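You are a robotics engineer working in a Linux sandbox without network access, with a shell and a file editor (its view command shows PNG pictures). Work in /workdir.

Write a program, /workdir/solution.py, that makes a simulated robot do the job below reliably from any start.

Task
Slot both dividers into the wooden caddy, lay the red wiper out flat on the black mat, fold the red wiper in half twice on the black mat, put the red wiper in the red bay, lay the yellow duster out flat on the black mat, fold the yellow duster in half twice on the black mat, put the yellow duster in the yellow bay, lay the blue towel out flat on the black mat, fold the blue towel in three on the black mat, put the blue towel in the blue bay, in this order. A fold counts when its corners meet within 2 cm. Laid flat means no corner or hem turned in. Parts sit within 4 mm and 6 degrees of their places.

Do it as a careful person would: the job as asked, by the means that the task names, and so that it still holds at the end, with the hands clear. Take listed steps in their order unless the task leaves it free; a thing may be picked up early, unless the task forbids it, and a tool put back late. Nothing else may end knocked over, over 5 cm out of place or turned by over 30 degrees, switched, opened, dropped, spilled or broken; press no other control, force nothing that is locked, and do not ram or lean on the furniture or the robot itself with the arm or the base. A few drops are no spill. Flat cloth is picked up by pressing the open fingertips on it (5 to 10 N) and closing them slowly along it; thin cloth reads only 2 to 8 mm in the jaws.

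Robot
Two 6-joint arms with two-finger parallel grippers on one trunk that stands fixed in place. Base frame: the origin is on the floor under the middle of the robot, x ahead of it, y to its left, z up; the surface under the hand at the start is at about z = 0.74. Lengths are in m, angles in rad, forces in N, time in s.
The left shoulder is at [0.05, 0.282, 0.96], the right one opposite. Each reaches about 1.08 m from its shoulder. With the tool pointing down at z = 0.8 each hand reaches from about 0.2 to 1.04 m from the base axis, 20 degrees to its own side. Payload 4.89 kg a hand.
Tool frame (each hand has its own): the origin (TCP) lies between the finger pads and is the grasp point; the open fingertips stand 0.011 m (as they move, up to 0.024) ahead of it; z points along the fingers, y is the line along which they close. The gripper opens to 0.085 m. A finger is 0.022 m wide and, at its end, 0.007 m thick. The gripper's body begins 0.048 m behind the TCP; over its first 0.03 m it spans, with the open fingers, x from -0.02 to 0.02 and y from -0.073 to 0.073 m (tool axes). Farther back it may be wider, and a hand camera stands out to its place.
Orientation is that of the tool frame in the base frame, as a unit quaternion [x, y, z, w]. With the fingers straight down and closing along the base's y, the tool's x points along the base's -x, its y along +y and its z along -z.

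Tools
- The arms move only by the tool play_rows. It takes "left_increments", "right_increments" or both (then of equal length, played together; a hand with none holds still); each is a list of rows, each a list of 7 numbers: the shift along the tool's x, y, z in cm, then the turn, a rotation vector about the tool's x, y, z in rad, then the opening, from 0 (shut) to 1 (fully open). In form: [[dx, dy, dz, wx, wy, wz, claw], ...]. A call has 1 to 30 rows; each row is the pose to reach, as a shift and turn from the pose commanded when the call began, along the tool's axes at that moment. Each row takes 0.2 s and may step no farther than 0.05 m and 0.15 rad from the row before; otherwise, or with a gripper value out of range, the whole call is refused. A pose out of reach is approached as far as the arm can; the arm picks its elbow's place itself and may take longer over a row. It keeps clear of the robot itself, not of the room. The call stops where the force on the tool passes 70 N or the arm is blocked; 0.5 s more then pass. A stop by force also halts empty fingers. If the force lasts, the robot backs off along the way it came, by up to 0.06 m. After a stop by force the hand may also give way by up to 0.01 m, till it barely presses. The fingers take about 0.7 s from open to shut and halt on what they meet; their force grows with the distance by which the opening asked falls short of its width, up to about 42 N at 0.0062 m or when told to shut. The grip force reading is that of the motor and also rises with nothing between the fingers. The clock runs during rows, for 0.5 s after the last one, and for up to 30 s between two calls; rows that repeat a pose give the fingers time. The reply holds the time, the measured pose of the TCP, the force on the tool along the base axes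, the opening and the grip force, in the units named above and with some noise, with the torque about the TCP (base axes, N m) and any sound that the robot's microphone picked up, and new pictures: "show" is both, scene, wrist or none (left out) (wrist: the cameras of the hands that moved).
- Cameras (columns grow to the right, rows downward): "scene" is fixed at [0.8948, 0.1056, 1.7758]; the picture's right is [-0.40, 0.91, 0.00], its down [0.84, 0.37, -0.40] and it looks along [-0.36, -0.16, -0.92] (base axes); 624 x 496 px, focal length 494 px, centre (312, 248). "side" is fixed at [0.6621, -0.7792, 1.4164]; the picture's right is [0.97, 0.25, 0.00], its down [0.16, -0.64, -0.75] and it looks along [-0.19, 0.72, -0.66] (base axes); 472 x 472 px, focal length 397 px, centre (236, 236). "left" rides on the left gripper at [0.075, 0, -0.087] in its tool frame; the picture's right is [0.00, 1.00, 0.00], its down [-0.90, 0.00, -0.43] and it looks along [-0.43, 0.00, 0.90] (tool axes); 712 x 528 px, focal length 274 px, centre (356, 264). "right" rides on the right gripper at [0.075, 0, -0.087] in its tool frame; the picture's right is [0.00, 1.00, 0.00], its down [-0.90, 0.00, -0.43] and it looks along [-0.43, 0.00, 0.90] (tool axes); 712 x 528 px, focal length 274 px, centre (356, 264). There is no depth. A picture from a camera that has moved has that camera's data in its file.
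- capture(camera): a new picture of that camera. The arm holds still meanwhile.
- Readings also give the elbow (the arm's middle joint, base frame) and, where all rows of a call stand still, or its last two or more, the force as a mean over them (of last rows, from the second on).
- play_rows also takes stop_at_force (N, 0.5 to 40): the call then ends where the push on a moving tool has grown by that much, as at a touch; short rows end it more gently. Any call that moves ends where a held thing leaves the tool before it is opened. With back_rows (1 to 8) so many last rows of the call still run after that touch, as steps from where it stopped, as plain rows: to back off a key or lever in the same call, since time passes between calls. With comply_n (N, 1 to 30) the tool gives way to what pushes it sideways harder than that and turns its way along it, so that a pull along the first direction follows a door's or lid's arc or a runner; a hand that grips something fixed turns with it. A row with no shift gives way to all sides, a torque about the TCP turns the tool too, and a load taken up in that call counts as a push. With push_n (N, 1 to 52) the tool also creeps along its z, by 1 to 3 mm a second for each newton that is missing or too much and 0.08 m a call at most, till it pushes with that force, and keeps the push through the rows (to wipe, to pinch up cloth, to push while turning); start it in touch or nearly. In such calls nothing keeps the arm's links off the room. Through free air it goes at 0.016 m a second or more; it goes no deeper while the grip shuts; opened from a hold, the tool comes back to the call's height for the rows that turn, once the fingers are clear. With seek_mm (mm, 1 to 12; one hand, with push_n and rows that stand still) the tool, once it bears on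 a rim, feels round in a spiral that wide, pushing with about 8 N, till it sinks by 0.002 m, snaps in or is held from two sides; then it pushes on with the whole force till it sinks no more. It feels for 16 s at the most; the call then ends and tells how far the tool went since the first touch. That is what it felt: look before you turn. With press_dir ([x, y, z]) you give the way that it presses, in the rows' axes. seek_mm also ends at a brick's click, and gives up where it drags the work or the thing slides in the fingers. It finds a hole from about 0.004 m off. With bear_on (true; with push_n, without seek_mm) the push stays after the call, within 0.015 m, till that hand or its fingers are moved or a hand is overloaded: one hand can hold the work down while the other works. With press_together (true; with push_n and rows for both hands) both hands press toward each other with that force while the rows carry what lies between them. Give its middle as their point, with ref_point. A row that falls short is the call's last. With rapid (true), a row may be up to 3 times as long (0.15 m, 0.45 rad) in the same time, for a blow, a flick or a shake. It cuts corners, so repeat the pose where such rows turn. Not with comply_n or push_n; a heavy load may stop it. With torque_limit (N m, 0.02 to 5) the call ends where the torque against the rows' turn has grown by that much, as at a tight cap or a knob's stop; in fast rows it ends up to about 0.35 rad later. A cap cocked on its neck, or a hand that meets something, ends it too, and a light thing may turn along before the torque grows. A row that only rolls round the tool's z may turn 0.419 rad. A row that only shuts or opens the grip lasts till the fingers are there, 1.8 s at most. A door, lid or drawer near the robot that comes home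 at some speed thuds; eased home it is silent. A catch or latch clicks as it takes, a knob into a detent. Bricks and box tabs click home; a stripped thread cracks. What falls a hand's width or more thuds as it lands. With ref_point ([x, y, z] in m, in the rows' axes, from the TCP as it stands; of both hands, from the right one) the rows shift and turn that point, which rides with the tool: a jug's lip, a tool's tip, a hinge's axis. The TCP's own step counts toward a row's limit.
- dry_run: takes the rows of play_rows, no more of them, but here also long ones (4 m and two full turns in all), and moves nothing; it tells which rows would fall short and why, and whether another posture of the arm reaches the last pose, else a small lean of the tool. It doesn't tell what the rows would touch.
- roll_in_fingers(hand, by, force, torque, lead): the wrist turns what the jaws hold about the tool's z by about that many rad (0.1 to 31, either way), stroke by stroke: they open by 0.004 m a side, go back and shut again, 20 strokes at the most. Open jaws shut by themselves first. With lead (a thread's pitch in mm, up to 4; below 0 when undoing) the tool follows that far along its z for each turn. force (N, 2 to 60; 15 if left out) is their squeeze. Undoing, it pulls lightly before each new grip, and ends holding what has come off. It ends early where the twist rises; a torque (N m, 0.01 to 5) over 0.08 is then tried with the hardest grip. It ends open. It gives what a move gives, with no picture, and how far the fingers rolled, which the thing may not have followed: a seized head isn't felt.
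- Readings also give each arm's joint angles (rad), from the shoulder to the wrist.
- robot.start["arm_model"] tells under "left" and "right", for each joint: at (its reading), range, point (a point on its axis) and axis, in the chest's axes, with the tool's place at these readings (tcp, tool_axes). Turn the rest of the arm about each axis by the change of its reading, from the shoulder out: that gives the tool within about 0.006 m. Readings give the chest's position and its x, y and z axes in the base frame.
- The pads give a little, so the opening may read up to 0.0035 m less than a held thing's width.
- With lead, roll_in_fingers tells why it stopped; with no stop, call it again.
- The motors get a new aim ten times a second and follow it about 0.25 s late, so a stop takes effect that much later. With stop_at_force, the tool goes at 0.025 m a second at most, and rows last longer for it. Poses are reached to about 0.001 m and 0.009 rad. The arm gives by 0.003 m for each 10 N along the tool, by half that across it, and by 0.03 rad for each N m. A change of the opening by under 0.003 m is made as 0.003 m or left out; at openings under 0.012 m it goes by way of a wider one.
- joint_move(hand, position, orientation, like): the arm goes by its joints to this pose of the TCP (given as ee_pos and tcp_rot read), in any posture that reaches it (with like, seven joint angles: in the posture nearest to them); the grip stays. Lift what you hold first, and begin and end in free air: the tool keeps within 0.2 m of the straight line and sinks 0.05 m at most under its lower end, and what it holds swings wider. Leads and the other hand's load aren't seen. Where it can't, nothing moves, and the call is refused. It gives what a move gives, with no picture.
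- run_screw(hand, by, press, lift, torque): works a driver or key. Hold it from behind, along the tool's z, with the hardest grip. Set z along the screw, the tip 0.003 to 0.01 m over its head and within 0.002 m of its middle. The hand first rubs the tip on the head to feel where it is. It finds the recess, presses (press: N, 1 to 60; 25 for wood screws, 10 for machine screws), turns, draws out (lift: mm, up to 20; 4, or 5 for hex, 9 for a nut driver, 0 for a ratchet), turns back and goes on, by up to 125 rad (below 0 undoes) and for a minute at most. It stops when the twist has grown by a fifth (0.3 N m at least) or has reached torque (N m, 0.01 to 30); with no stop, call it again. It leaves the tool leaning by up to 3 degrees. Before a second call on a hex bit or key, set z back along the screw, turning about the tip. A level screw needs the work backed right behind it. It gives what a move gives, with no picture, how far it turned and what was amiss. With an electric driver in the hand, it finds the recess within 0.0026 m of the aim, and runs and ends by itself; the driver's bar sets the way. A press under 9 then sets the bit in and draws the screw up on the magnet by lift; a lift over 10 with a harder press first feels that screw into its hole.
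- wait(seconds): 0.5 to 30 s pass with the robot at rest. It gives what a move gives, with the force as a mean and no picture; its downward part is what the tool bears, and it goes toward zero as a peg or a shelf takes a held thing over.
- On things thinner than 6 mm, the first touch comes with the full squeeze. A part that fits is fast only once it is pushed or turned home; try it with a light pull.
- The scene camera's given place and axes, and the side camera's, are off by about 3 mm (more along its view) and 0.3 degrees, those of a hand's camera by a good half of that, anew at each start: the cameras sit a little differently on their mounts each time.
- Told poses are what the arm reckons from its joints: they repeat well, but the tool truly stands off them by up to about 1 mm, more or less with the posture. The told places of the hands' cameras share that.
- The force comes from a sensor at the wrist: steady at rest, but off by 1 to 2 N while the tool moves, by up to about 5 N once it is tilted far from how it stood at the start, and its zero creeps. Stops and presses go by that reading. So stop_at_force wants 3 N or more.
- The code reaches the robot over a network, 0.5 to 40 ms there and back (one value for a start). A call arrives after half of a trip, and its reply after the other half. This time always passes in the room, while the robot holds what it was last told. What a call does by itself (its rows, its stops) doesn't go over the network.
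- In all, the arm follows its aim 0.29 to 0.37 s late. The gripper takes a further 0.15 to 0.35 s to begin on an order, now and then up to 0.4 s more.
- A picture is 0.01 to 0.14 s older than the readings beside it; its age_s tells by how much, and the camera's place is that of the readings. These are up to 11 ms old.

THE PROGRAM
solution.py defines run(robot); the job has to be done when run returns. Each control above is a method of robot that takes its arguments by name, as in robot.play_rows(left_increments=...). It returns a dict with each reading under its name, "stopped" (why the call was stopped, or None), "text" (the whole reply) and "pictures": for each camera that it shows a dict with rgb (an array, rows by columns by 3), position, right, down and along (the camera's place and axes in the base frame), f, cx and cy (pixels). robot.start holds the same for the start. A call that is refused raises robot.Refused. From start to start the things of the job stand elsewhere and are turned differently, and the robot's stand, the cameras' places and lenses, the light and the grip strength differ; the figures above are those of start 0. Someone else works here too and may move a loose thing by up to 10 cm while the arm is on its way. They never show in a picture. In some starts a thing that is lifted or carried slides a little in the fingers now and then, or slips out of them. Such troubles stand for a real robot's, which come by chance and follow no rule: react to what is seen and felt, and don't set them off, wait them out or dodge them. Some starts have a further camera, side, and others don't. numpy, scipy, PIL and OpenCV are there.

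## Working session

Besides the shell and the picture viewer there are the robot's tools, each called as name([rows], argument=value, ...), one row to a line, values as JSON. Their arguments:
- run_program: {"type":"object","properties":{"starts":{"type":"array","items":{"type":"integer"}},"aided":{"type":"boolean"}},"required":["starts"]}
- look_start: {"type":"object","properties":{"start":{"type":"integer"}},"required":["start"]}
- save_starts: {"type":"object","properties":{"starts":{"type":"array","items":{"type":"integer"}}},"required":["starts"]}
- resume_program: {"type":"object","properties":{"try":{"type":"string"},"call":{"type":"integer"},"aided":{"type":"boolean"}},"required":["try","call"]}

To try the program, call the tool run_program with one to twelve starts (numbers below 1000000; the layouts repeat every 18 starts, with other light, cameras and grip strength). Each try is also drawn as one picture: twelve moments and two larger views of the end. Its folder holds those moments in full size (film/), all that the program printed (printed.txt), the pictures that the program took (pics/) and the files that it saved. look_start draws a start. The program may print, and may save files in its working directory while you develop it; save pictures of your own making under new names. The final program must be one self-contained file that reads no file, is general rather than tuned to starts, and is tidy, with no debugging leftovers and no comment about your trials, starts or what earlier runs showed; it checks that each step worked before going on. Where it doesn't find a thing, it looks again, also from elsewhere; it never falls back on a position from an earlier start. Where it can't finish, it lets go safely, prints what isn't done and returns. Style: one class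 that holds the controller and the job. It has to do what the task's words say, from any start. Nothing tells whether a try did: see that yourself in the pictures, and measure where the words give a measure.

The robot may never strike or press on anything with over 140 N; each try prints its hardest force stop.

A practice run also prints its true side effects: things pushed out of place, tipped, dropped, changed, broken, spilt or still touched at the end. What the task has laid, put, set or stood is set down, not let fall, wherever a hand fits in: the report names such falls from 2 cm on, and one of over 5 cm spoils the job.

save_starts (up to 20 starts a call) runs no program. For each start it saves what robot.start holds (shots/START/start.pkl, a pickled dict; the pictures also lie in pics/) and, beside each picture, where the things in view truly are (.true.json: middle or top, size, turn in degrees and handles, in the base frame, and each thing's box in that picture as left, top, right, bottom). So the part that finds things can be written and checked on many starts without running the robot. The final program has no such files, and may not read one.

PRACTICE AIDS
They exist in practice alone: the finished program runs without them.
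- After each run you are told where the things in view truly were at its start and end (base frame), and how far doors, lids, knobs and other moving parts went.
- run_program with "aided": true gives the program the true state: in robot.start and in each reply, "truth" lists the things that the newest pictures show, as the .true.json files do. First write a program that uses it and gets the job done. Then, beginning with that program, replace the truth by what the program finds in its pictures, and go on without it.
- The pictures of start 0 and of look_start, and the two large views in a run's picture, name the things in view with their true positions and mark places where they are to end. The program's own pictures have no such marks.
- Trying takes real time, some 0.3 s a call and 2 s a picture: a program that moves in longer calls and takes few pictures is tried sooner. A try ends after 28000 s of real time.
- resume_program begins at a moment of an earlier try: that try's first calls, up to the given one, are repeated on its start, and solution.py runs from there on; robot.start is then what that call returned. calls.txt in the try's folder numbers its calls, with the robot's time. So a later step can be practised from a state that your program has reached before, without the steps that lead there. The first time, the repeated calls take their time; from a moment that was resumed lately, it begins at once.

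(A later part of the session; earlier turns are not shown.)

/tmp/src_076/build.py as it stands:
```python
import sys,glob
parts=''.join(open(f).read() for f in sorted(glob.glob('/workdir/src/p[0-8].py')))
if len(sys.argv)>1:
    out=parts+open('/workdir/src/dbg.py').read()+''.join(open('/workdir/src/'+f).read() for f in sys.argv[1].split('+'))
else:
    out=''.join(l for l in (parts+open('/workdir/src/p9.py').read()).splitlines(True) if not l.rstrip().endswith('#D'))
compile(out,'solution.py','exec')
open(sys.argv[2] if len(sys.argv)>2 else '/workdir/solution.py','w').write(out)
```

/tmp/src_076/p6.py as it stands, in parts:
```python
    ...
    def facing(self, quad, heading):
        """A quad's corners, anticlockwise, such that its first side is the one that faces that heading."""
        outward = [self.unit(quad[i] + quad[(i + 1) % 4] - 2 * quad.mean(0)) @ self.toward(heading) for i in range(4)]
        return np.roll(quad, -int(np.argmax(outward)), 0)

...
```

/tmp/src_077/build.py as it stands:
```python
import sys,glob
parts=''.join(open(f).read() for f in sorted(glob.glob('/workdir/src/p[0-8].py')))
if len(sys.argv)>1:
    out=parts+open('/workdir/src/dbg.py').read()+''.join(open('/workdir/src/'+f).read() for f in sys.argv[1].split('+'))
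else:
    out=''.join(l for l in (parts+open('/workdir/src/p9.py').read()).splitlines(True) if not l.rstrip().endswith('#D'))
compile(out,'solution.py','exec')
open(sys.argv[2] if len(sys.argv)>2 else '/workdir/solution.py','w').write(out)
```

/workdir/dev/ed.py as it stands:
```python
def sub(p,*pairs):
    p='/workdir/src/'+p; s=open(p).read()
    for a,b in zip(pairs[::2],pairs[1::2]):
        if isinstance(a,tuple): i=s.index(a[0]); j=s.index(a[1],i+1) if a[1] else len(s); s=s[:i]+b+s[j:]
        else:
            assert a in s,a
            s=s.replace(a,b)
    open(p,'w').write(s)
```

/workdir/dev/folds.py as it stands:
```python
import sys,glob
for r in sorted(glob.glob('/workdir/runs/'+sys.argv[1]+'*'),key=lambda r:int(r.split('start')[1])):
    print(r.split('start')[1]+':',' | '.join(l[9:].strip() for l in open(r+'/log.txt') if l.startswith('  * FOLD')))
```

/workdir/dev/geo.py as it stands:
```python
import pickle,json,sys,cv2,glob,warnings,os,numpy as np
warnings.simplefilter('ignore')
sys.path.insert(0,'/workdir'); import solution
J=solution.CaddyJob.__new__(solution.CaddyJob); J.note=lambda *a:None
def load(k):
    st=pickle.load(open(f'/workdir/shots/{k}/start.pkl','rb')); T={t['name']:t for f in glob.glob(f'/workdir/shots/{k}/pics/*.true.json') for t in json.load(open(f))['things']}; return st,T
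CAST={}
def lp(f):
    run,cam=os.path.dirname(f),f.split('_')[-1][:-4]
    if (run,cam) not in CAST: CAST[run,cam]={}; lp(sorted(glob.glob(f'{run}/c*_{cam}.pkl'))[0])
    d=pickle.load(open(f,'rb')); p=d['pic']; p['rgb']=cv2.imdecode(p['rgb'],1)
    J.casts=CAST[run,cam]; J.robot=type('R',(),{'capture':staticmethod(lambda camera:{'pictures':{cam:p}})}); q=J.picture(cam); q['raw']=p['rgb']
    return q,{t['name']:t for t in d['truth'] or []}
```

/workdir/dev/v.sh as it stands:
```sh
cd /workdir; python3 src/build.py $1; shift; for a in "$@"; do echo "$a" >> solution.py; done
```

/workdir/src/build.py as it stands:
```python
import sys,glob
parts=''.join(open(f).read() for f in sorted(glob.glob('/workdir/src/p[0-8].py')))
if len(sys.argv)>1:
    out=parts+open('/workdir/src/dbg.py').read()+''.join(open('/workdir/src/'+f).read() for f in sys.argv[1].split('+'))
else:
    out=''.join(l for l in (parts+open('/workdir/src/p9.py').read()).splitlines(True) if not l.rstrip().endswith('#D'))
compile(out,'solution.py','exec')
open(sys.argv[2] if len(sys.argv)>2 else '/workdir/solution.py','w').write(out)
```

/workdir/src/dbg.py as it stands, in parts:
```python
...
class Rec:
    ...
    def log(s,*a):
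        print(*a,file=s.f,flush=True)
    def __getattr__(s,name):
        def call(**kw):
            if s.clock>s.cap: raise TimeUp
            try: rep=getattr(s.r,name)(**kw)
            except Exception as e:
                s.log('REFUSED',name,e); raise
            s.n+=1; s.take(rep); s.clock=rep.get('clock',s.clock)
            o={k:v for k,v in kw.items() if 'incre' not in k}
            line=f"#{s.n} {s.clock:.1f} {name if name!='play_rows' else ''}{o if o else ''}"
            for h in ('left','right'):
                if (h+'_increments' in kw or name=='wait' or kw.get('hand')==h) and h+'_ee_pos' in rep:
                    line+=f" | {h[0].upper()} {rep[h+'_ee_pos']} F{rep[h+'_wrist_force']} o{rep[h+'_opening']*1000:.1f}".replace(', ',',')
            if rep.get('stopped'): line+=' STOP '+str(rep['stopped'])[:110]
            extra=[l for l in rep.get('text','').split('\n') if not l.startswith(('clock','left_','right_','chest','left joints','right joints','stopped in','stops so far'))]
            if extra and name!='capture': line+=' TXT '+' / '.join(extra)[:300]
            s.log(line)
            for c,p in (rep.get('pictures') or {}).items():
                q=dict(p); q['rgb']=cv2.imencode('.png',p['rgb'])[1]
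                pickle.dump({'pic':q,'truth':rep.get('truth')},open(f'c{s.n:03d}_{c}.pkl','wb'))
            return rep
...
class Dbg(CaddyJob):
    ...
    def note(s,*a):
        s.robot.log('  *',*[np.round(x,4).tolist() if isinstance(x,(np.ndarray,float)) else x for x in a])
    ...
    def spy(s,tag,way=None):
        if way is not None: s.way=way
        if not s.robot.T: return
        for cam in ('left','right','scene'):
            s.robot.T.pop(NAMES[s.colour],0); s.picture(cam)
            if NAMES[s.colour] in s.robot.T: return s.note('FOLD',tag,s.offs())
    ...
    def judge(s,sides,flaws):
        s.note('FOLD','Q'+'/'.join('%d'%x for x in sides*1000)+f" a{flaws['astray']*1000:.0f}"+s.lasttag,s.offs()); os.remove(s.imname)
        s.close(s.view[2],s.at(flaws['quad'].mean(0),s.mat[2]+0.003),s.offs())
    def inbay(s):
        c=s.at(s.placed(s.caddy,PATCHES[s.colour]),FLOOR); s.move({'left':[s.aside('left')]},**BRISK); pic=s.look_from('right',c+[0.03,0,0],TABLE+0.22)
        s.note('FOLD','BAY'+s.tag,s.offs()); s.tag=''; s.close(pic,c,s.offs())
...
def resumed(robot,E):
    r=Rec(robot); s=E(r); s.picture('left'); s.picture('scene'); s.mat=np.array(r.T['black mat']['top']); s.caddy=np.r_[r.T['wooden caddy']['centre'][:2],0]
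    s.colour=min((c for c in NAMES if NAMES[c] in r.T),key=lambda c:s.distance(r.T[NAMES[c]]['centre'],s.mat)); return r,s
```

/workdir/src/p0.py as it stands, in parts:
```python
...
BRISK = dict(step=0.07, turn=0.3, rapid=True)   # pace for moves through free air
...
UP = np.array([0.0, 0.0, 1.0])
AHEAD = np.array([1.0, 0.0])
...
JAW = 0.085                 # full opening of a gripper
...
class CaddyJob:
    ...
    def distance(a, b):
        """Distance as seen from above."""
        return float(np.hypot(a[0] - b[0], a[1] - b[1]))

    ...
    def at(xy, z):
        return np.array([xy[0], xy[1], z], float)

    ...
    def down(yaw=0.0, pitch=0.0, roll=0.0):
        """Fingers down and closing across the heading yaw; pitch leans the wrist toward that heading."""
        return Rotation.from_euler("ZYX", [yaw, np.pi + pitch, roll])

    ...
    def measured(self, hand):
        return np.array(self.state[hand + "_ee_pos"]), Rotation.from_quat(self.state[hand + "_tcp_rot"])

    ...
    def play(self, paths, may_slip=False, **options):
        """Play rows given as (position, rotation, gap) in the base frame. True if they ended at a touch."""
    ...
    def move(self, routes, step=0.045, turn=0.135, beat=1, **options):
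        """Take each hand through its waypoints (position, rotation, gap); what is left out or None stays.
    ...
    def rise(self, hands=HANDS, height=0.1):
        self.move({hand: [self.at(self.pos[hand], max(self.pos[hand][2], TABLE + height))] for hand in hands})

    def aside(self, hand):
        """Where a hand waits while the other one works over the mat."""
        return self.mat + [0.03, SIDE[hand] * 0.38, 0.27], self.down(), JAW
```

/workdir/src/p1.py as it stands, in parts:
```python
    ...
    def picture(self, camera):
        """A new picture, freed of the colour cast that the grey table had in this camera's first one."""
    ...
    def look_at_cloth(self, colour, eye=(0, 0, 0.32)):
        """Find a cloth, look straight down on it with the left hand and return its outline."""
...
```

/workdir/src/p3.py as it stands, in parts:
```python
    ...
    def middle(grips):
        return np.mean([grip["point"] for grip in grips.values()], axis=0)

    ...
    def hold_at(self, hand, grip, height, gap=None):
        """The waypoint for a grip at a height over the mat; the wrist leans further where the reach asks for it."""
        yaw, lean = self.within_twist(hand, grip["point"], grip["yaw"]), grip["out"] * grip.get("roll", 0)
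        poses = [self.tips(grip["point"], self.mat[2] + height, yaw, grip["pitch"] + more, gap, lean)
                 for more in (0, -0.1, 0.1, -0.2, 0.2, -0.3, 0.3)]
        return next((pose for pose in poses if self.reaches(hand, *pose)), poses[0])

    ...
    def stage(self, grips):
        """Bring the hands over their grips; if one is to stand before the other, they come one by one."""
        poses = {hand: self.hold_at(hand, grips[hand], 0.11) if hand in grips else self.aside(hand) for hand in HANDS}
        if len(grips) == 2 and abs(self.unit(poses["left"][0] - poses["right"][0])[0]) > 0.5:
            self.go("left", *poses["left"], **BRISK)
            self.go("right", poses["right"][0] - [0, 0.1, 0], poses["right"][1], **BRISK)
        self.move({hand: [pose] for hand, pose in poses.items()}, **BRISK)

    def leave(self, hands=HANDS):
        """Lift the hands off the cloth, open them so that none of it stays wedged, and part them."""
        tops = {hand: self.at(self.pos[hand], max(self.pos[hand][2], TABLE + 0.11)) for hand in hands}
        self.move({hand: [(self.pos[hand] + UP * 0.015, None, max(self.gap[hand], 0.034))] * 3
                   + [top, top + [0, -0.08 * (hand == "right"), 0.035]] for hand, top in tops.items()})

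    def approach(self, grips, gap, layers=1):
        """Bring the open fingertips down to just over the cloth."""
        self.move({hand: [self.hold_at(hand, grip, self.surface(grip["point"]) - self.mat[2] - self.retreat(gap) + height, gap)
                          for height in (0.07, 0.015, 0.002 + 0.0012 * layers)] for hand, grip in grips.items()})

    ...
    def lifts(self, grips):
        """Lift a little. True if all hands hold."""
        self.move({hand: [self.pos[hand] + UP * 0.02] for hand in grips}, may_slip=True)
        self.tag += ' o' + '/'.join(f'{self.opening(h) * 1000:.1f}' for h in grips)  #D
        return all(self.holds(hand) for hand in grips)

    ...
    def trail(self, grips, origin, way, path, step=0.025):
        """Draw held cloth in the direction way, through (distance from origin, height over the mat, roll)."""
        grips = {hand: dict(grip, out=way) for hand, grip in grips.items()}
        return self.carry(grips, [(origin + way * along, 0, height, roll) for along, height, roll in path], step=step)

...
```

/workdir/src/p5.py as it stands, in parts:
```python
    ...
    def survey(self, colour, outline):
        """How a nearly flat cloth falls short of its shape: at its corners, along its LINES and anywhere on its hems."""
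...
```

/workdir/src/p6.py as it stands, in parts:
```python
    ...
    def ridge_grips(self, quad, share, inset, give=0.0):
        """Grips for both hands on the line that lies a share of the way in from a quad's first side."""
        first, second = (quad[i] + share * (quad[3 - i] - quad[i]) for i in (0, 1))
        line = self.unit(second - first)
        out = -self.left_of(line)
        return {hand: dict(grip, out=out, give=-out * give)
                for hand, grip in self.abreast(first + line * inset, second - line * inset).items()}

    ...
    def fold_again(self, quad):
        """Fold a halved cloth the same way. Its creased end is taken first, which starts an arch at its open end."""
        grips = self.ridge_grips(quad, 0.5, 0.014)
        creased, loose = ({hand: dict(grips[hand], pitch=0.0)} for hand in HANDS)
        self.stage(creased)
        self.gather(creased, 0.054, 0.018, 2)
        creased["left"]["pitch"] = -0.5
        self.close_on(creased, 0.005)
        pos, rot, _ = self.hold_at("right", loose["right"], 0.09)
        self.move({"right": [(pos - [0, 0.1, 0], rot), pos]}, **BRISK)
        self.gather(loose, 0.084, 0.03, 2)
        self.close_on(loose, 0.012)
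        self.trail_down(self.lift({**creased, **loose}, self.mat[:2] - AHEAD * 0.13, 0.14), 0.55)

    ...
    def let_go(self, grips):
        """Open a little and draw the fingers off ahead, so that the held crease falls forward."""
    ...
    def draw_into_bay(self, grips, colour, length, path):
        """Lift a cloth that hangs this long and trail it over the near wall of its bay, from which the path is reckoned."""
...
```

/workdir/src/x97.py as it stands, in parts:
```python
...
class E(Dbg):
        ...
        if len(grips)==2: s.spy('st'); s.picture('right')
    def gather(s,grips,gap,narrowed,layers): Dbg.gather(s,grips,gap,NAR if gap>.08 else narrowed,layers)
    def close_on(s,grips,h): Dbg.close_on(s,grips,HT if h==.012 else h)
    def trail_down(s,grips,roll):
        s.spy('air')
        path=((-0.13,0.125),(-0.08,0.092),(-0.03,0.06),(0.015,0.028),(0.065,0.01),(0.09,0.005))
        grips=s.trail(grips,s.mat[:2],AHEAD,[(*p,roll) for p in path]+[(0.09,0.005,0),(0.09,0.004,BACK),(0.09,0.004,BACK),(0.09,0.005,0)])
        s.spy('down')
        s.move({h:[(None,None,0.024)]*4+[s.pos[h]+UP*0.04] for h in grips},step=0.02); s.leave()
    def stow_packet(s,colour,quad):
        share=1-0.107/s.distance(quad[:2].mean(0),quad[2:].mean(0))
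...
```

```bash
cd /workdir; cat dev/mont.py; python3 dev/mont.py 3 520 runs/097*/f024.jpg runs/097*/f042.jpg $(ls runs/078_start17/f*.jpg | tail -2) $(ls runs/089*/f*.jpg | tail -2); grep -h "left the tool" runs/0[2-9]*/log.txt | sed 's/F\[[^]]*\]//g' | cut -c1-140
```

```text
import sys,cv2,numpy as np,glob,os
def mont(files,out,cols=3,w=640,h=None):
    ims=[]
    if not files: return cv2.imwrite(out,np.zeros((8,8,3),np.uint8))
    for f in files:
        im=cv2.imread(f) if isinstance(f,str) else f
        hh=h or int(w*528/712)
        s=min(w/im.shape[1],hh/im.shape[0])
        r=cv2.resize(im,None,fx=s,fy=s,interpolation=cv2.INTER_AREA if s<1 else cv2.INTER_CUBIC)[:hh,:w]
        c=np.zeros((hh,w,3),np.uint8); c[:r.shape[0],:r.shape[1]]=r
        if isinstance(f,str): cv2.putText(c,os.path.basename(f)[:-4],(4,16),0,0.5,(0,255,0),1,cv2.LINE_AA)
        ims.append(c)
    while len(ims)%cols: ims.append(np.zeros_like(ims[0]))
    cv2.imwrite(out,np.vstack([np.hstack(ims[i:i+cols]) for i in range(0,len(ims),cols)]))
if __name__=='__main__':
    mont(sys.argv[3:],"/workdir/dev/m.png",int(sys.argv[1]),int(sys.argv[2]),int(sys.argv[2]) if sys.argv[3].endswith("jpg") else None)
#50 83.9  | L [0.3665,0.1392,0.7904]  o2.3 | R [0.376,-0.1021,0.7898]  o0.0 STOP stopped in row 1 (right hand): the held thing left the tool
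  * TROUBLE stopped in row 1 (right hand): the held thing left the tool; the commanded pose is now the measured one
#33 145.7  | L [0.4528,-0.2149,0.8211]  o19.6 | R [0.4501,-0.3972,0.8403]  o21.6 STOP stopped in row 2 (left hand): the held thing left the 
RuntimeError: stopped in row 2 (left hand): the held thing left the tool; the commanded pose is now the measured one
#31 41.5  | R [0.8029,-0.2636,0.8516]  o0.0 STOP stopped in row 4 (right hand): the held thing left the tool; the commanded pose is now the 
RuntimeError: stopped in row 4 (right hand): the held thing left the tool; the commanded pose is now the measured one
#30 42.0  | R [0.484,-0.335,0.8511]  o0.0 STOP stopped in row 9 (right hand): the held thing left the tool; the commanded pose is now the me
RuntimeError: stopped in row 9 (right hand): the held thing left the tool; the commanded pose is now the measured one
#27 37.4  | R [0.8048,-0.2691,0.8508]  o0.0 STOP stopped in row 4 (right hand): the held thing left the tool; the commanded pose is now the 
RuntimeError: stopped in row 4 (right hand): the held thing left the tool; the commanded pose is now the measured one
#30 210.8  | L [0.4936,0.1497,0.7909]  o67.2 | R [0.3866,0.1349,0.7899]  o66.0 STOP stopped in row 1 (left hand): the held thing left the to
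RuntimeError: stopped in row 1 (left hand): the held thing left the tool; the commanded pose is now the measured one
#93 149.9  | L [0.5997,0.1001,1.1]  o2.4 | R [0.5999,-0.0999,1.1007]  o0.0 STOP stopped in row 15 (right hand): the held thing left the tool
  * TROUBLE stopped in row 15 (right hand): the held thing left the tool; the commanded pose is now the measured one
#232 402.0 {'push_n': 6} | L [0.568,0.0725,0.7729]  o2.9 | R [0.5674,-0.0299,0.7724]  o2.6 STOP stopped in row 6 (right hand): the held thin
  * TROUBLE stopped in row 6 (right hand): the held thing left the tool; the commanded pose is now the measured one
#101 158.3  | L [0.5803,0.4732,0.7855]  o32.9 STOP stopped in row 1 (left hand): the held thing left the tool; the commanded pose is now the
#116 185.7  | L [0.5808,0.4228,0.7859]  o32.9 STOP stopped in row 1 (left hand): the held thing left the tool; the commanded pose is now the
#155 246.1  | L [0.5841,0.3739,0.7848]  o32.9 STOP stopped in row 1 (left hand): the held thing left the tool; the commanded pose is now the
#14 146.7  | R [0.465,0.0201,0.7779]  o3.2 STOP stopped in row 2 (right hand): the held thing left the tool; the commanded pose is now the m
#14 146.4  | R [0.4644,0.0195,0.7778]  o3.6 STOP stopped in row 2 (right hand): the held thing left the tool; the commanded pose is now the 
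#14 186.1  | R [0.515,0.078,0.7795]  o8.4 STOP stopped in row 2 (right hand): the held thing left the tool; the commanded pose is now the me
#17 182.5  | R [0.5205,0.0777,0.7785]  o24.4 STOP stopped in row 3 (right hand): the held thing left the tool; the commanded pose is now the
#14 183.3  | R [0.5203,0.0774,0.7772]  o31.2 STOP stopped in row 3 (right hand): the held thing left the tool; the commanded pose is now the
#14 184.1  | R [0.5206,0.0769,0.7771]  o30.0 STOP stopped in row 3 (right hand): the held thing left the tool; the commanded pose is now the
```

View /workdir/dev/m.png

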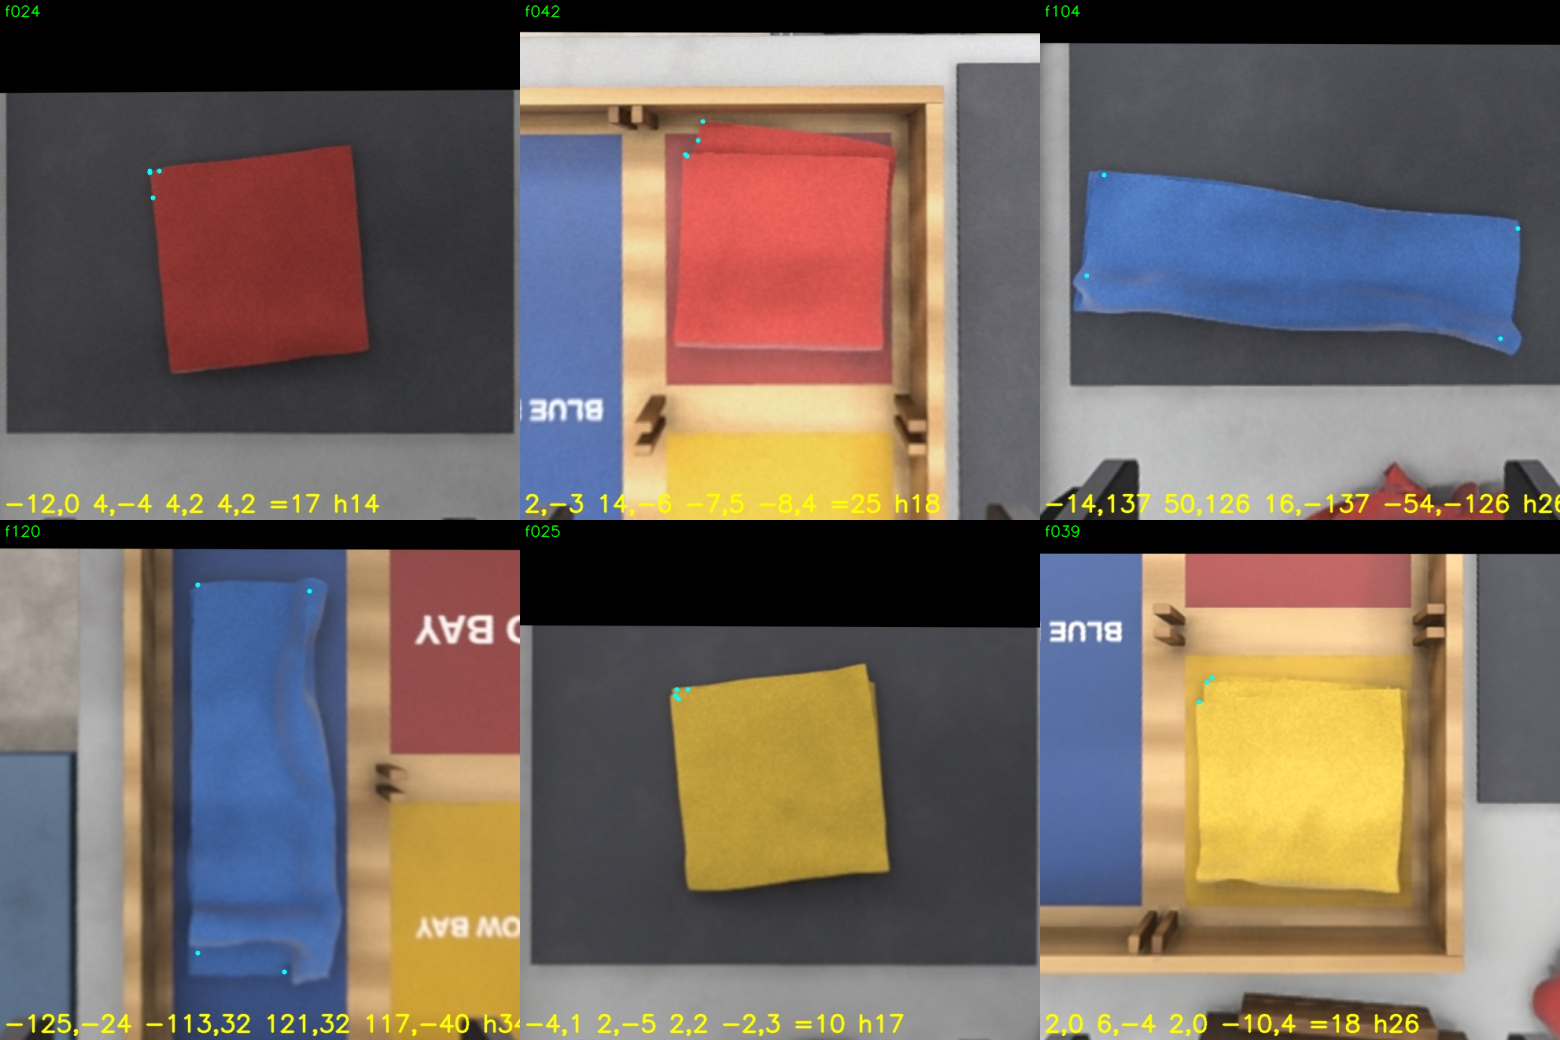

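```bash
cd /workdir; cat > /tmp/e.py <<'EOF'
import sys; sys.path.insert(0,'/workdir/dev')
from ed import sub
sub('p6.py','self.gather(loose, 0.084, 0.03, 2)\n        self.close_on(loose, 0.012)','self.gather(loose, 0.084, 0.023, 2)\n        self.close_on(loose, 0.009)')
EOF
python3 /tmp/e.py
cat > src/x98.py <<'EOF'
RL=.55; RR=.6; HZ=.005; GAP=.03; IN=.012
class E(Dbg):
    def profile(s,p):
        s.move({'left':[s.aside('left')]},**BRISK)
        rot=s.down(np.pi/2,-1.0)
        s.move({'right':[(s.at(p,.9),rot,JAW)]+[s.at(p,.81)]*3}); s.picture('right'); s.rise(height=.2)
    def trail_down(s,grips,roll):
        s.spy('air')
        path=((-0.13,0.125),(-0.08,0.092),(-0.03,0.06),(0.015,0.028),(0.065,0.01),(0.09,0.005))
        grips=s.trail(grips,s.mat[:2]+[0,.06],AHEAD,[(*p,RL) for p in path])
        s.spy('down'); s.note('GRIPS',s.middle(grips))
        s.move({h:[(None,None,0.018)]*4+[s.pos[h]-s.rot[h].apply(UP*0.04)] for h in grips},step=0.02); s.leave()
    def stow_packet(s,colour,quad):
        s.profile(quad[0]+[-.01,.0])
        share=1-(0.128-IN)/s.distance(quad[:2].mean(0),quad[2:].mean(0))
        grips={h:dict(g,roll=RR) for h,g in s.ridge_grips(quad,share,0.016).items()}
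        s.note('GRIPS',s.middle(grips))
        s.stage(grips)
        s.move({h:[s.hold_at(h,dict(g,point=g['point']+g['out']*a),z,GAP) for a,z in ((.04,.06),(.012,.02),(.002,.001),(.002,.001))] for h,g in grips.items()})
        s.picture('right')
        s.move({h:[s.hold_at(h,g,z,gap) for z,gap in ((.002,.018),(.002,.018),(HZ,0.),(HZ,0.))] for h,g in grips.items()},may_slip=True)
        s.picture('right'); s.spy('st'); s.lifts(grips)
        s.let_go(s.draw_into_bay(grips,colour,0.112,((0.02,0.11,0.5),(0.07,0.06,0.5),(0.11,0.02,0.45),(0.135,0.008,0.4))))
    def folded(s,colour,size):
        s.outline=o=s.look_at_cloth(colour,(0.11,0,0.19)); f=s.survey(colour,o)
        s.judge(np.linalg.norm(f['quad']-np.roll(f['quad'],-1,0),axis=1),f); return f['quad']
def run(robot):
    r,s=resumed(robot,E); c=s.colour; side=.255
    try:
        s.fold_again(s.facing(s.folded(c,(side,side/2)),np.pi/2))
        q=s.folded(c,0); s.stow_packet(c,q); s.inbay()
    except Exception: r.log(traceback.format_exc())
EOF
sh dev/v.sh x98.py; cat dev/raw.py dev/crop.py
```

```text
import sys; sys.path.insert(0,'/workdir/dev')
from geo import *; from mont import mont
ims=[]
for a in sys.argv[3:]:
    r,n=a.split(':'); f=glob.glob(f'/workdir/runs/{r}{"" if "_" in r else "*"}/c{int(n):03d}_*.pkl')[0]; im=lp(f)[0]['raw'][...,::-1].copy(); cv2.putText(im,a+f[-10:-4],(5,25),0,0.8,(0,255,0),2); ims.append(im)
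mont(ims,'/workdir/dev/m.png',int(sys.argv[1]),int(sys.argv[2]))
import sys; sys.path.insert(0,'/workdir/dev')
from geo import *; from mont import mont
ims=[]; w=int(sys.argv[2])
for a in sys.argv[3:]:
    r,n=a.split(':'); f=glob.glob(f'/workdir/runs/{r}{"" if "_" in r else "*"}/c{int(n):03d}_*.pkl')[0]; pic,T=lp(f); T=T if isinstance(T,dict) else {t['name']:t for t in T}
    t=min((t for t in T.values() if 'own_corners' in t),key=lambda t:np.linalg.norm(np.subtract(t['centre'],pic['position']))); c=np.array(t['centre'])
    u=J.project(pic,c); h=0.115*pic['f']/((c-pic['position'])@pic['along']); k=w/2/h
    im=cv2.warpAffine(pic['raw'][...,::-1],np.array([[k,0,w/2-k*u[0]],[0,k,w/2-k*u[1]]]),(w,w),flags=cv2.INTER_CUBIC); im=np.uint8(255*(im/255)**0.7)
    for i,p in enumerate(t['own_corners']): q=((J.project(pic,np.array(p))-u)*k+w/2).astype(int).tolist(); cv2.circle(im,q,2,(255,255,0),-1); cv2.putText(im,str(i),q,0,0.45,(255,255,0),1)
    ims.append(im)
mont(ims,'/workdir/dev/m.png',int(sys.argv[1]),w,w)
```

resume_program(try="078_start9", call=95, aided=true)

```text
start 9: the program ran to its end; ended at 236 s after 46 calls; force stops 0; side effects: none; picture: runs/098_start9/film.png
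truly, at the start (base frame, m): long divider middle [0.884, -0.261, 0.772], turned -75.0 degrees; short divider middle [0.845, -0.272, 0.772], turned -75.0 degrees; red wiper middle [0.755, 0.108, 0.756], its own corners [[0.705, 0.199, 0.759], [0.694, 0.117, 0.741], [0.8, 0.088, 0.741], [0.738, 0.187, 0.745]], 21% lying open; black mat top [0.512, 0.075, 0.744], turned -90.0 degrees; red bay top [0.472, -0.205, 0.746], turned -90.0 degrees; yellow duster middle [0.954, 0.109, 0.756], its own corners [[0.992, 0.213, 0.743], [0.954, 0.131, 0.74], [0.879, 0.003, 0.741], [0.961, 0.138, 0.777]], 23% lying open; yellow bay top [0.662, -0.205, 0.746], turned -90.0 degrees; blue towel middle [0.748, 0.371, 0.756], its own corners [[0.781, 0.459, 0.741], [0.807, 0.351, 0.742], [0.753, 0.256, 0.744], [0.641, 0.367, 0.741]], 29% lying open; blue bay top [0.567, -0.36, 0.746], turned -90.0 degrees; wooden caddy middle [0.567, -0.275, 0.762], turned -90.0 degrees; red scrap tray middle [0.727, 0.515, 0.756], turned -90.0 degrees; divider rest middle [0.864, -0.267, 0.752], turned -75.0 degrees
truly, at the end (base frame, m): long divider middle [0.884, -0.261, 0.772], turned -75.0 degrees; short divider middle [0.845, -0.272, 0.772], turned -75.0 degrees; red wiper middle [0.469, -0.207, 0.751], its own corners [[0.402, -0.267, 0.747], [0.397, -0.261, 0.747], [0.423, -0.274, 0.747], [0.427, -0.276, 0.751]], 28% lying open; black mat top [0.512, 0.075, 0.744], turned -90.0 degrees; red bay top [0.472, -0.206, 0.746], turned -90.0 degrees; yellow duster middle [0.954, 0.109, 0.756], its own corners [[0.992, 0.213, 0.743], [0.954, 0.131, 0.74], [0.879, 0.003, 0.741], [0.961, 0.138, 0.777]], 23% lying open; yellow bay top [0.662, -0.206, 0.746], turned -90.0 degrees; blue towel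 middle [0.748, 0.371, 0.756], its own corners [[0.781, 0.459, 0.741], [0.807, 0.351, 0.742], [0.753, 0.256, 0.744], [0.641, 0.367, 0.741]], 29% lying open; blue bay top [0.567, -0.361, 0.746], turned -90.0 degrees; wooden caddy middle [0.567, -0.275, 0.762], turned -90.0 degrees; red scrap tray middle [0.727, 0.515, 0.756], turned -90.0 degrees; blue impeller middle [0.677, 0.64, 0.758], turned -78.0 degrees; cracked impeller middle [0.787, 0.64, 0.758], turned -90.0 degrees; divider rest middle [0.864, -0.267, 0.752], turned -75.0 degrees
```

```bash
cd /workdir; python3 dev/folds.py 098; grep -E "GRIPS|Error" runs/098*/log.txt; ls runs/098*/ | grep right
```

```text
9: Q257/129/256/128 a3 01:5,-1 32:2,-2 h10 | air 7,0 14,-5 -10,4 -12,0 | down 9,-3 17,-6 -10,4 -15,6 =34 h38 | Q124/125/136/141 a10 o3.2 o4.8 8,-4 16,-7 -10,4 -13,7 =32 h23 | st 9,-3 17,-7 -11,4 -15,6 =35 h24 | air 8,-5 15,-10 -8,6 -16,10 | down 11,-2 16,-9 -11,5 -15,6 =35 h25 | BAY o2.8/4.8 10,-2 15,-8 -11,4 -15,6 =34 h20
  * GRIPS [0.602, 0.135]
  * GRIPS [0.6129, 0.1384]
c028_right.pkl
c032_right.pkl
c034_right.pkl
c046_right.pkl
```

```bash
cd /workdir; python3 dev/raw.py 3 600 098:28 098:32 098:34; sed -n 1,28p runs/098*/log.txt | grep '^#' | cut -c1-170; echo; sed -n 1,28p runs/097*/log.txt | grep '^#' | cut -c1-170 | tail -14
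```

```text
#1 161.2 capture{'camera': 'left'}
#2 161.2 capture{'camera': 'scene'}
#3 162.6 {'rapid': True} | L [0.6217,0.0753,0.9297] F[-0.6,0.3,-0.5] o84.8 | R [0.5417,-0.3046,1.0135] F[0.3,0.7,-0.1] o84.8
#4 162.6 capture{'camera': 'left'}
#5 165.7 {'rapid': True} | L [0.6219,0.0753,0.878] F[-0.7,-0.5,-0.4] o84.8 | R [0.5416,-0.3045,1.0136] F[-0.2,0.2,-0.3] o84.8
#6 167.1  | L [0.6223,0.075,0.7684] F[-0.4,-0.4,-0.1] o54.0
#7 170.2 {'push_n': 6} | L [0.623,0.0751,0.7698] F[-0.2,0.2,6.2] o17.6
#8 172.0  | L [0.6323,0.0745,0.7721] F[0.2,-0.3,-0.3] o16.8
#9 173.8  | L [0.6335,0.0749,0.7748] F[0.5,-0.8,-0.5] o3.2
#10 174.6  | L [0.6334,0.0751,0.7955] F[0.6,-0.2,-1.3] o3.2
#11 176.8 {'rapid': True} | R [0.522,0.0778,0.8583] F[0.0,-0.3,0.1] o84.8
#12 178.3  | R [0.5222,0.078,0.7603] F[0.1,0.1,0.1] o84.8
#13 181.7 {'push_n': 6} | R [0.5231,0.0782,0.7705] F[0.9,-0.9,7.1] o22.8
#14 182.8  | R [0.5207,0.0769,0.7738] F[0.3,0.2,-0.2] o22.4 STOP stopped in row 3 (right hand): the held thing left the tool; the commanded pose is now the measured one
#15 183.7  | R [0.5207,0.0769,0.7769] F[0.1,0.3,-0.2] o22.4
#16 185.1  | R [0.5222,0.0777,0.7769] F[0.2,0.3,-0.4] o4.8
#17 186.0  | R [0.5221,0.0773,0.7971] F[-0.1,0.0,-0.3] o4.8
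#18 189.2  | L [0.3812,0.1375,0.9097] F[-0.2,-2.3,-0.2] o3.2 | R [0.3824,0.024,0.9076] F[0.1,0.6,-0.2] o4.4
#19 189.2 capture{'camera': 'left'}
#20 193.7  | L [0.6127,0.1969,0.7751] F[0.0,-1.5,-0.2] o3.2 | R [0.6155,0.0851,0.774] F[-1.2,1.9,5.2] o4.4
#21 193.7 capture{'camera': 'left'}
#22 196.1  | L [0.6306,0.2164,0.8047] F[0.2,-1.0,-1.6] o18.0 | R [0.636,0.0849,0.8073] F[-0.1,2.2,1.9] o18.4

#10 174.8  | L [0.6335,0.0744,0.7952] F[0.1,-0.7,-0.9] o4.4
#11 177.0 {'rapid': True} | R [0.5221,0.078,0.8578] F[-0.1,-0.3,0.2] o84.8
#12 178.5  | R [0.5221,0.0781,0.7606] F[0.3,0.0,0.1] o84.8
#13 182.0 {'push_n': 6} | R [0.5232,0.078,0.7704] F[1.7,0.3,7.6] o21.6
#14 183.2  | R [0.5206,0.0771,0.7744] F[0.5,0.4,-0.1] o21.2
#15 185.0  | R [0.5208,0.0775,0.7766] F[0.4,0.5,0.1] o4.0
#16 185.8  | R [0.521,0.0772,0.7964] F[0.3,0.2,-0.7] o4.0
#17 189.0  | L [0.3817,0.136,0.9098] F[0.0,-2.0,-0.4] o3.6 | R [0.3813,0.0251,0.9075] F[0.3,0.6,-0.2] o4.0
#18 189.0 capture{'camera': 'left'}
#19 195.5  | L [0.602,0.1367,0.7761] F[-0.7,-0.9,2.7] o3.6 | R [0.6016,0.0246,0.774] F[0.5,0.0,3.2] o4.4
#20 195.5 capture{'camera': 'left'}
#21 198.2  | L [0.6017,0.1366,0.8155] F[-0.9,-1.4,-0.8] o23.6 | R [0.6017,0.0247,0.8133] F[0.1,0.1,0.0] o24.4
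#22 200.1  | L [0.6017,0.1369,0.8846] F[-1.2,-1.6,-0.8] o33.6 | R [0.6011,-0.0559,0.8846] F[0.0,0.0,-0.5] o34.4
#23 202.5 {'rapid': True} | L [0.6223,0.0748,0.9298] F[-0.9,-0.9,-1.0] o85.2 | R [0.5408,-0.3052,1.0134] F[0.3,0.9,-0.3] o85.2
```

View /workdir/dev/m.png

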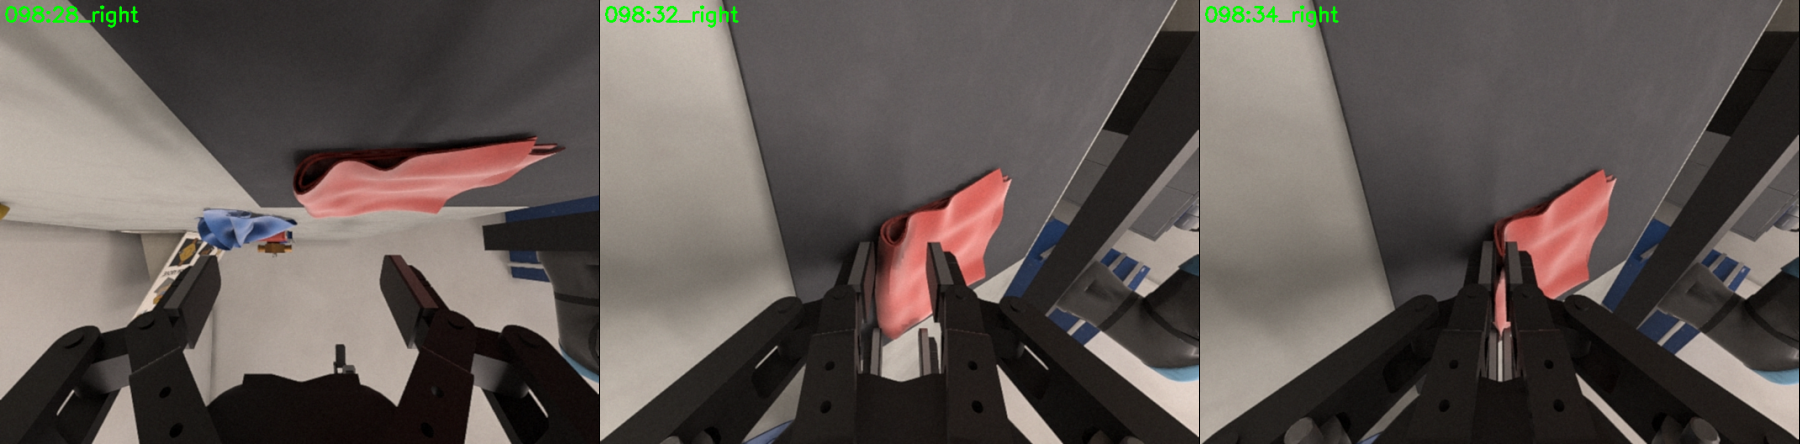

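```bash
cd /workdir
cat > /tmp/e.py <<'EOF'
import sys; sys.path.insert(0,'/workdir/dev')
from ed import sub
sub('dbg.py',""".replace(', ',',')\n""",""".replace(', ',',')+(' T'+str(rep[h+'_torque']) if 'push_n' in kw else '')\n""")
sub('x98.py',"    def trail_down","""    def gather(s,grips,gap,narrowed,layers):
        if gap>.08: gap,narrowed=G2,N2
        s.approach(grips,gap,layers); h=list(grips)[0]; s.note('T0',s.state[h+'_torque'],s.measured(h)[1].apply([0,1,0]))
        s.play({h:[(s.pos[h],s.rot[h],gap)]*5 for h in grips},True,push_n=PN); s.note('T1',s.measured(h)[1].apply([0,1,0]))
        s.play({h:[(s.pos[h],s.rot[h],g) for g in (gap,narrowed,narrowed)] for h in grips},True,push_n=PN); s.note('T2',s.measured(h)[1].apply([0,1,0]))
        if h=='right': s.picture(h)
    def close_on(s,grips,h): Dbg.close_on(s,grips,H2 if h==.009 else h)
    def stagepic(s,grips): s.spy('st')
    def trail_down""","RL=.55;","G2=.084; N2=.025; H2=.011; PN=9; RL=.55;")
EOF
python3 /tmp/e.py; sh dev/v.sh x98.py
```

```text
(no output)
```

resume_program(try="078_start9", call=95, aided=true)

```text
start 9: the program ran to its end; ended at 239 s after 53 calls; force stops 0; side effects: none; picture: runs/099_start9/film.png
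truly, at the start (base frame, m): long divider middle [0.884, -0.261, 0.772], turned -75.0 degrees; short divider middle [0.845, -0.272, 0.772], turned -75.0 degrees; red wiper middle [0.755, 0.108, 0.756], its own corners [[0.705, 0.199, 0.759], [0.694, 0.117, 0.741], [0.8, 0.088, 0.741], [0.738, 0.187, 0.745]], 21% lying open; black mat top [0.512, 0.075, 0.744], turned -90.0 degrees; red bay top [0.472, -0.205, 0.746], turned -90.0 degrees; yellow duster middle [0.954, 0.109, 0.756], its own corners [[0.992, 0.213, 0.743], [0.954, 0.131, 0.74], [0.879, 0.003, 0.741], [0.961, 0.138, 0.777]], 23% lying open; yellow bay top [0.662, -0.205, 0.746], turned -90.0 degrees; blue towel middle [0.748, 0.371, 0.756], its own corners [[0.781, 0.459, 0.741], [0.807, 0.351, 0.742], [0.753, 0.256, 0.744], [0.641, 0.367, 0.741]], 29% lying open; blue bay top [0.567, -0.36, 0.746], turned -90.0 degrees; wooden caddy middle [0.567, -0.275, 0.762], turned -90.0 degrees; red scrap tray middle [0.727, 0.515, 0.756], turned -90.0 degrees; divider rest middle [0.864, -0.267, 0.752], turned -75.0 degrees
truly, at the end (base frame, m): long divider middle [0.884, -0.261, 0.772], turned -75.0 degrees; short divider middle [0.845, -0.272, 0.772], turned -75.0 degrees; red wiper middle [0.464, -0.211, 0.75], its own corners [[0.402, -0.279, 0.747], [0.393, -0.272, 0.748], [0.417, -0.274, 0.75], [0.423, -0.276, 0.752]], 29% lying open; black mat top [0.512, 0.075, 0.744], turned -90.0 degrees; red bay top [0.472, -0.206, 0.746], turned -90.0 degrees; yellow duster middle [0.954, 0.109, 0.756], its own corners [[0.992, 0.213, 0.743], [0.954, 0.131, 0.74], [0.879, 0.003, 0.741], [0.961, 0.138, 0.777]], 23% lying open; yellow bay top [0.662, -0.206, 0.746], turned -90.0 degrees; blue towel middle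 [0.748, 0.371, 0.756], its own corners [[0.781, 0.459, 0.741], [0.807, 0.351, 0.742], [0.753, 0.256, 0.744], [0.641, 0.367, 0.741]], 29% lying open; blue bay top [0.567, -0.361, 0.746], turned -90.0 degrees; wooden caddy middle [0.567, -0.275, 0.762], turned -90.0 degrees; red scrap tray middle [0.727, 0.515, 0.756], turned -90.0 degrees; blue impeller middle [0.677, 0.64, 0.758], turned -78.0 degrees; cracked impeller middle [0.787, 0.64, 0.758], turned -90.0 degrees; divider rest middle [0.864, -0.267, 0.752], turned -75.0 degrees
```

```bash
cd /workdir; sh dev/v.sh x98.py G2=.058 N2=.018 H2=.005
```

```text
(no output)
```

resume_program(try="078_start9", call=95, aided=true)

```text
start 9: the program ran to its end; ended at 238 s after 52 calls; force stops 0; side effects: none; picture: runs/100_start9/film.png
truly, at the start (base frame, m): long divider middle [0.884, -0.261, 0.772], turned -75.0 degrees; short divider middle [0.845, -0.272, 0.772], turned -75.0 degrees; red wiper middle [0.755, 0.108, 0.756], its own corners [[0.705, 0.199, 0.759], [0.694, 0.117, 0.741], [0.8, 0.088, 0.741], [0.738, 0.187, 0.745]], 21% lying open; black mat top [0.512, 0.075, 0.744], turned -90.0 degrees; red bay top [0.472, -0.205, 0.746], turned -90.0 degrees; yellow duster middle [0.954, 0.109, 0.756], its own corners [[0.992, 0.213, 0.743], [0.954, 0.131, 0.74], [0.879, 0.003, 0.741], [0.961, 0.138, 0.777]], 23% lying open; yellow bay top [0.662, -0.205, 0.746], turned -90.0 degrees; blue towel middle [0.748, 0.371, 0.756], its own corners [[0.781, 0.459, 0.741], [0.807, 0.351, 0.742], [0.753, 0.256, 0.744], [0.641, 0.367, 0.741]], 29% lying open; blue bay top [0.567, -0.36, 0.746], turned -90.0 degrees; wooden caddy middle [0.567, -0.275, 0.762], turned -90.0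 degrees; red scrap tray middle [0.727, 0.515, 0.756], turned -90.0 degrees; divider rest middle [0.864, -0.267, 0.752], turned -75.0 degrees
truly, at the end (base frame, m): long divider middle [0.884, -0.261, 0.772], turned -75.0 degrees; short divider middle [0.845, -0.272, 0.772], turned -75.0 degrees; red wiper middle [0.461, -0.207, 0.75], its own corners [[0.394, -0.257, 0.747], [0.386, -0.25, 0.747], [0.408, -0.279, 0.747], [0.414, -0.28, 0.749]], 29% lying open; black mat top [0.512, 0.075, 0.744], turned -90.0 degrees; red bay top [0.472, -0.205, 0.746], turned -90.0 degrees; yellow duster middle [0.954, 0.109, 0.756], its own corners [[0.992, 0.213, 0.743], [0.954, 0.131, 0.74], [0.879, 0.003, 0.741], [0.961, 0.138, 0.777]], 23% lying open; yellow bay top [0.662, -0.206, 0.746], turned -90.0 degrees; blue towel middle [0.748, 0.371, 0.756], its own corners [[0.781, 0.459, 0.741], [0.807, 0.351, 0.742], [0.753, 0.256, 0.744], [0.641, 0.367, 0.741]], 29% lying open; blue bay top [0.567, -0.361, 0.746], turned -90.0 degrees; wooden caddy middle [0.567, -0.275, 0.762], turned -90.0 degrees; red scrap tray middle [0.727, 0.515, 0.756], turned -90.0 degrees; blue impeller middle [0.677, 0.64, 0.758], turned -78.0 degrees; cracked impeller middle [0.787, 0.64, 0.758], turned -90.0 degrees; divider rest middle [0.864, -0.267, 0.752], turned -75.0 degrees
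```

```bash
cd /workdir; for n in 099 100; do python3 dev/folds.py $n; grep -E "\* T[012]|push_n|Error" runs/$n*/log.txt | cut -c1-150; ls runs/$n*/ | grep right | tr '\n' ' '; done
```

```text
9: Q257/129/256/128 a3 01:5,-1 32:2,-2 h10 | st 01:5,0 32:2,-2 h23 | st 01:4,-1 32:1,-1 h29 | st 01:4,-2 32:0,0 h50 | st 01:4,-2 32:1,1 h50 | air 7,-2 15,-6 -9,4 -13,3 | down 7,-3 17,-9 -10,5 -14,7 =35 h38 | Q127/124/137/142 a10 o2.8 o4.4 6,-3 16,-10 -10,5 -13,7 =34 h23 | st 7,-2 17,-8 -10,4 -14,6 =34 h24 | air 10,4 18,-2 -8,-2 -18,2 | down 8,4 16,-3 -8,-1 -15,1 =31 h26 | BAY o2.8/4.0 7,4 16,-3 -8,-1 -14,1 =31 h20
  * T0 [0.07, -0.06, 0.0] [-0.022, -0.9998, -0.002]
#7 168.8 {'push_n': 9} | L [0.6222,0.0748,0.7654] F[-1.0,0.1,8.6] o54.8 T[0.07, -0.04, 0.0]
  * T1 [-0.022, -0.9998, -0.002]
#8 171.6 {'push_n': 9} | L [0.6231,0.0747,0.7696] F[-0.9,-0.2,9.6] o17.2 T[0.11, -0.06, -0.03]
  * T2 [-0.022, -0.9998, -0.0001]
  * T0 [-0.02, 0.09, -0.01] [0.026, 0.9997, 0.0]
#16 182.2 {'push_n': 9} | R [0.5227,0.0778,0.758] F[0.2,0.3,4.0] o84.4 T[-0.02, 0.01, -0.01]
  * T1 [0.028, 0.9996, 0.0001]
#17 185.3 {'push_n': 9} | R [0.5233,0.0784,0.7704] F[1.2,-0.2,8.8] o24.8 T[-0.07, -0.02, -0.04]
  * T2 [0.024, 0.9997, 0.0041]
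c018_right.pkl c035_right.pkl c039_right.pkl c041_right.pkl c053_right.pkl 9: Q257/129/256/128 a3 01:5,-1 32:2,-2 h10 | st 01:5,0 32:2,-1 h22 | st 01:5,-1 32:2,-1 h30 | st 01:4,-1 32:2,1 h50 | st 01:4,-1 32:1,1 h50 | air 2,-4 11,-11 -1,6 -11,9 | down -2,-4 10,-13 -2,7 -8,9 =28 h34 | Q125/132/141/135 a8 o4.0 o10.4 -1,-4 10,-13 -1,7 -8,9 =28 h15 | st 1,-5 12,-14 -3,9 -9,10 =32 h17 | air 8,-16 16,-16 -6,13 -17,18 | down 7,-10 15,-16 -8,12 -14,14 =42 h18 | BAY o2.4/2.8 6,-10 14,-16 -8,12 -14,14 =41 h17
  * T0 [0.12, -0.05, 0.01] [-0.02, -0.9998, -0.002]
#7 168.7 {'push_n': 9} | L [0.6221,0.0749,0.7654] F[-1.4,0.1,9.3] o54.8 T[0.07, -0.06, 0.0]
  * T1 [-0.02, -0.9998, -0.002]
#8 171.2 {'push_n': 9} | L [0.6229,0.0745,0.7696] F[0.5,-1.1,9.8] o18.0 T[0.1, -0.18, -0.02]
  * T2 [-0.02, -0.9998, -0.0021]
  * T0 [-0.06, 0.02, -0.02] [0.022, 0.9998, -0.002]
#16 181.0 {'push_n': 9} | R [0.5231,0.078,0.7656] F[-1.2,0.6,9.3] o58.8 T[-0.16, 0.07, -0.04]
  * T1 [0.022, 0.9998, 0.0]
#17 183.9 {'push_n': 9} | R [0.5232,0.0783,0.7708] F[1.0,0.1,8.4] o18.0 T[-0.06, 0.02, -0.02]
  * T2 [0.024, 0.9997, 0.0021]
c018_right.pkl c034_right.pkl c038_right.pkl c040_right.pkl c052_right.pkl 
```

```bash
cd /workdir; ls runs/099*/ | grep pkl | tr '\n' ' '; cat dev/zoom.py; python3 dev/raw.py 3 600 099:18 100:18 099:35 100:34 097:18 098:19
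```

```text
c001_left.pkl c002_scene.pkl c004_left.pkl c009_left.pkl c012_left.pkl c018_right.pkl c019_left.pkl c023_left.pkl c026_left.pkl c028_left.pkl c032_left.pkl c035_right.pkl c039_right.pkl c041_right.pkl c042_left.pkl c046_left.pkl c048_left.pkl c053_right.pkl import sys; sys.path.insert(0,'/workdir/dev')
from geo import *; from mont import mont
ims=[]; w=int(sys.argv[2]); x0,y0,h=map(int,sys.argv[3].split(','))
for a in sys.argv[4:]:
    r,n=a.split(':'); f=glob.glob(f'/workdir/runs/{r}{"" if "_" in r else "*"}/c{int(n):03d}_*.pkl')[0]; im=lp(f)[0]['raw'][y0-h:y0+h,x0-h:x0+h,::-1]
    im=cv2.resize(im,(w,w),interpolation=cv2.INTER_CUBIC); ims.append(np.uint8(255*(im/255)**0.7))
mont(ims,'/workdir/dev/m.png',int(sys.argv[1]),w,w)
```

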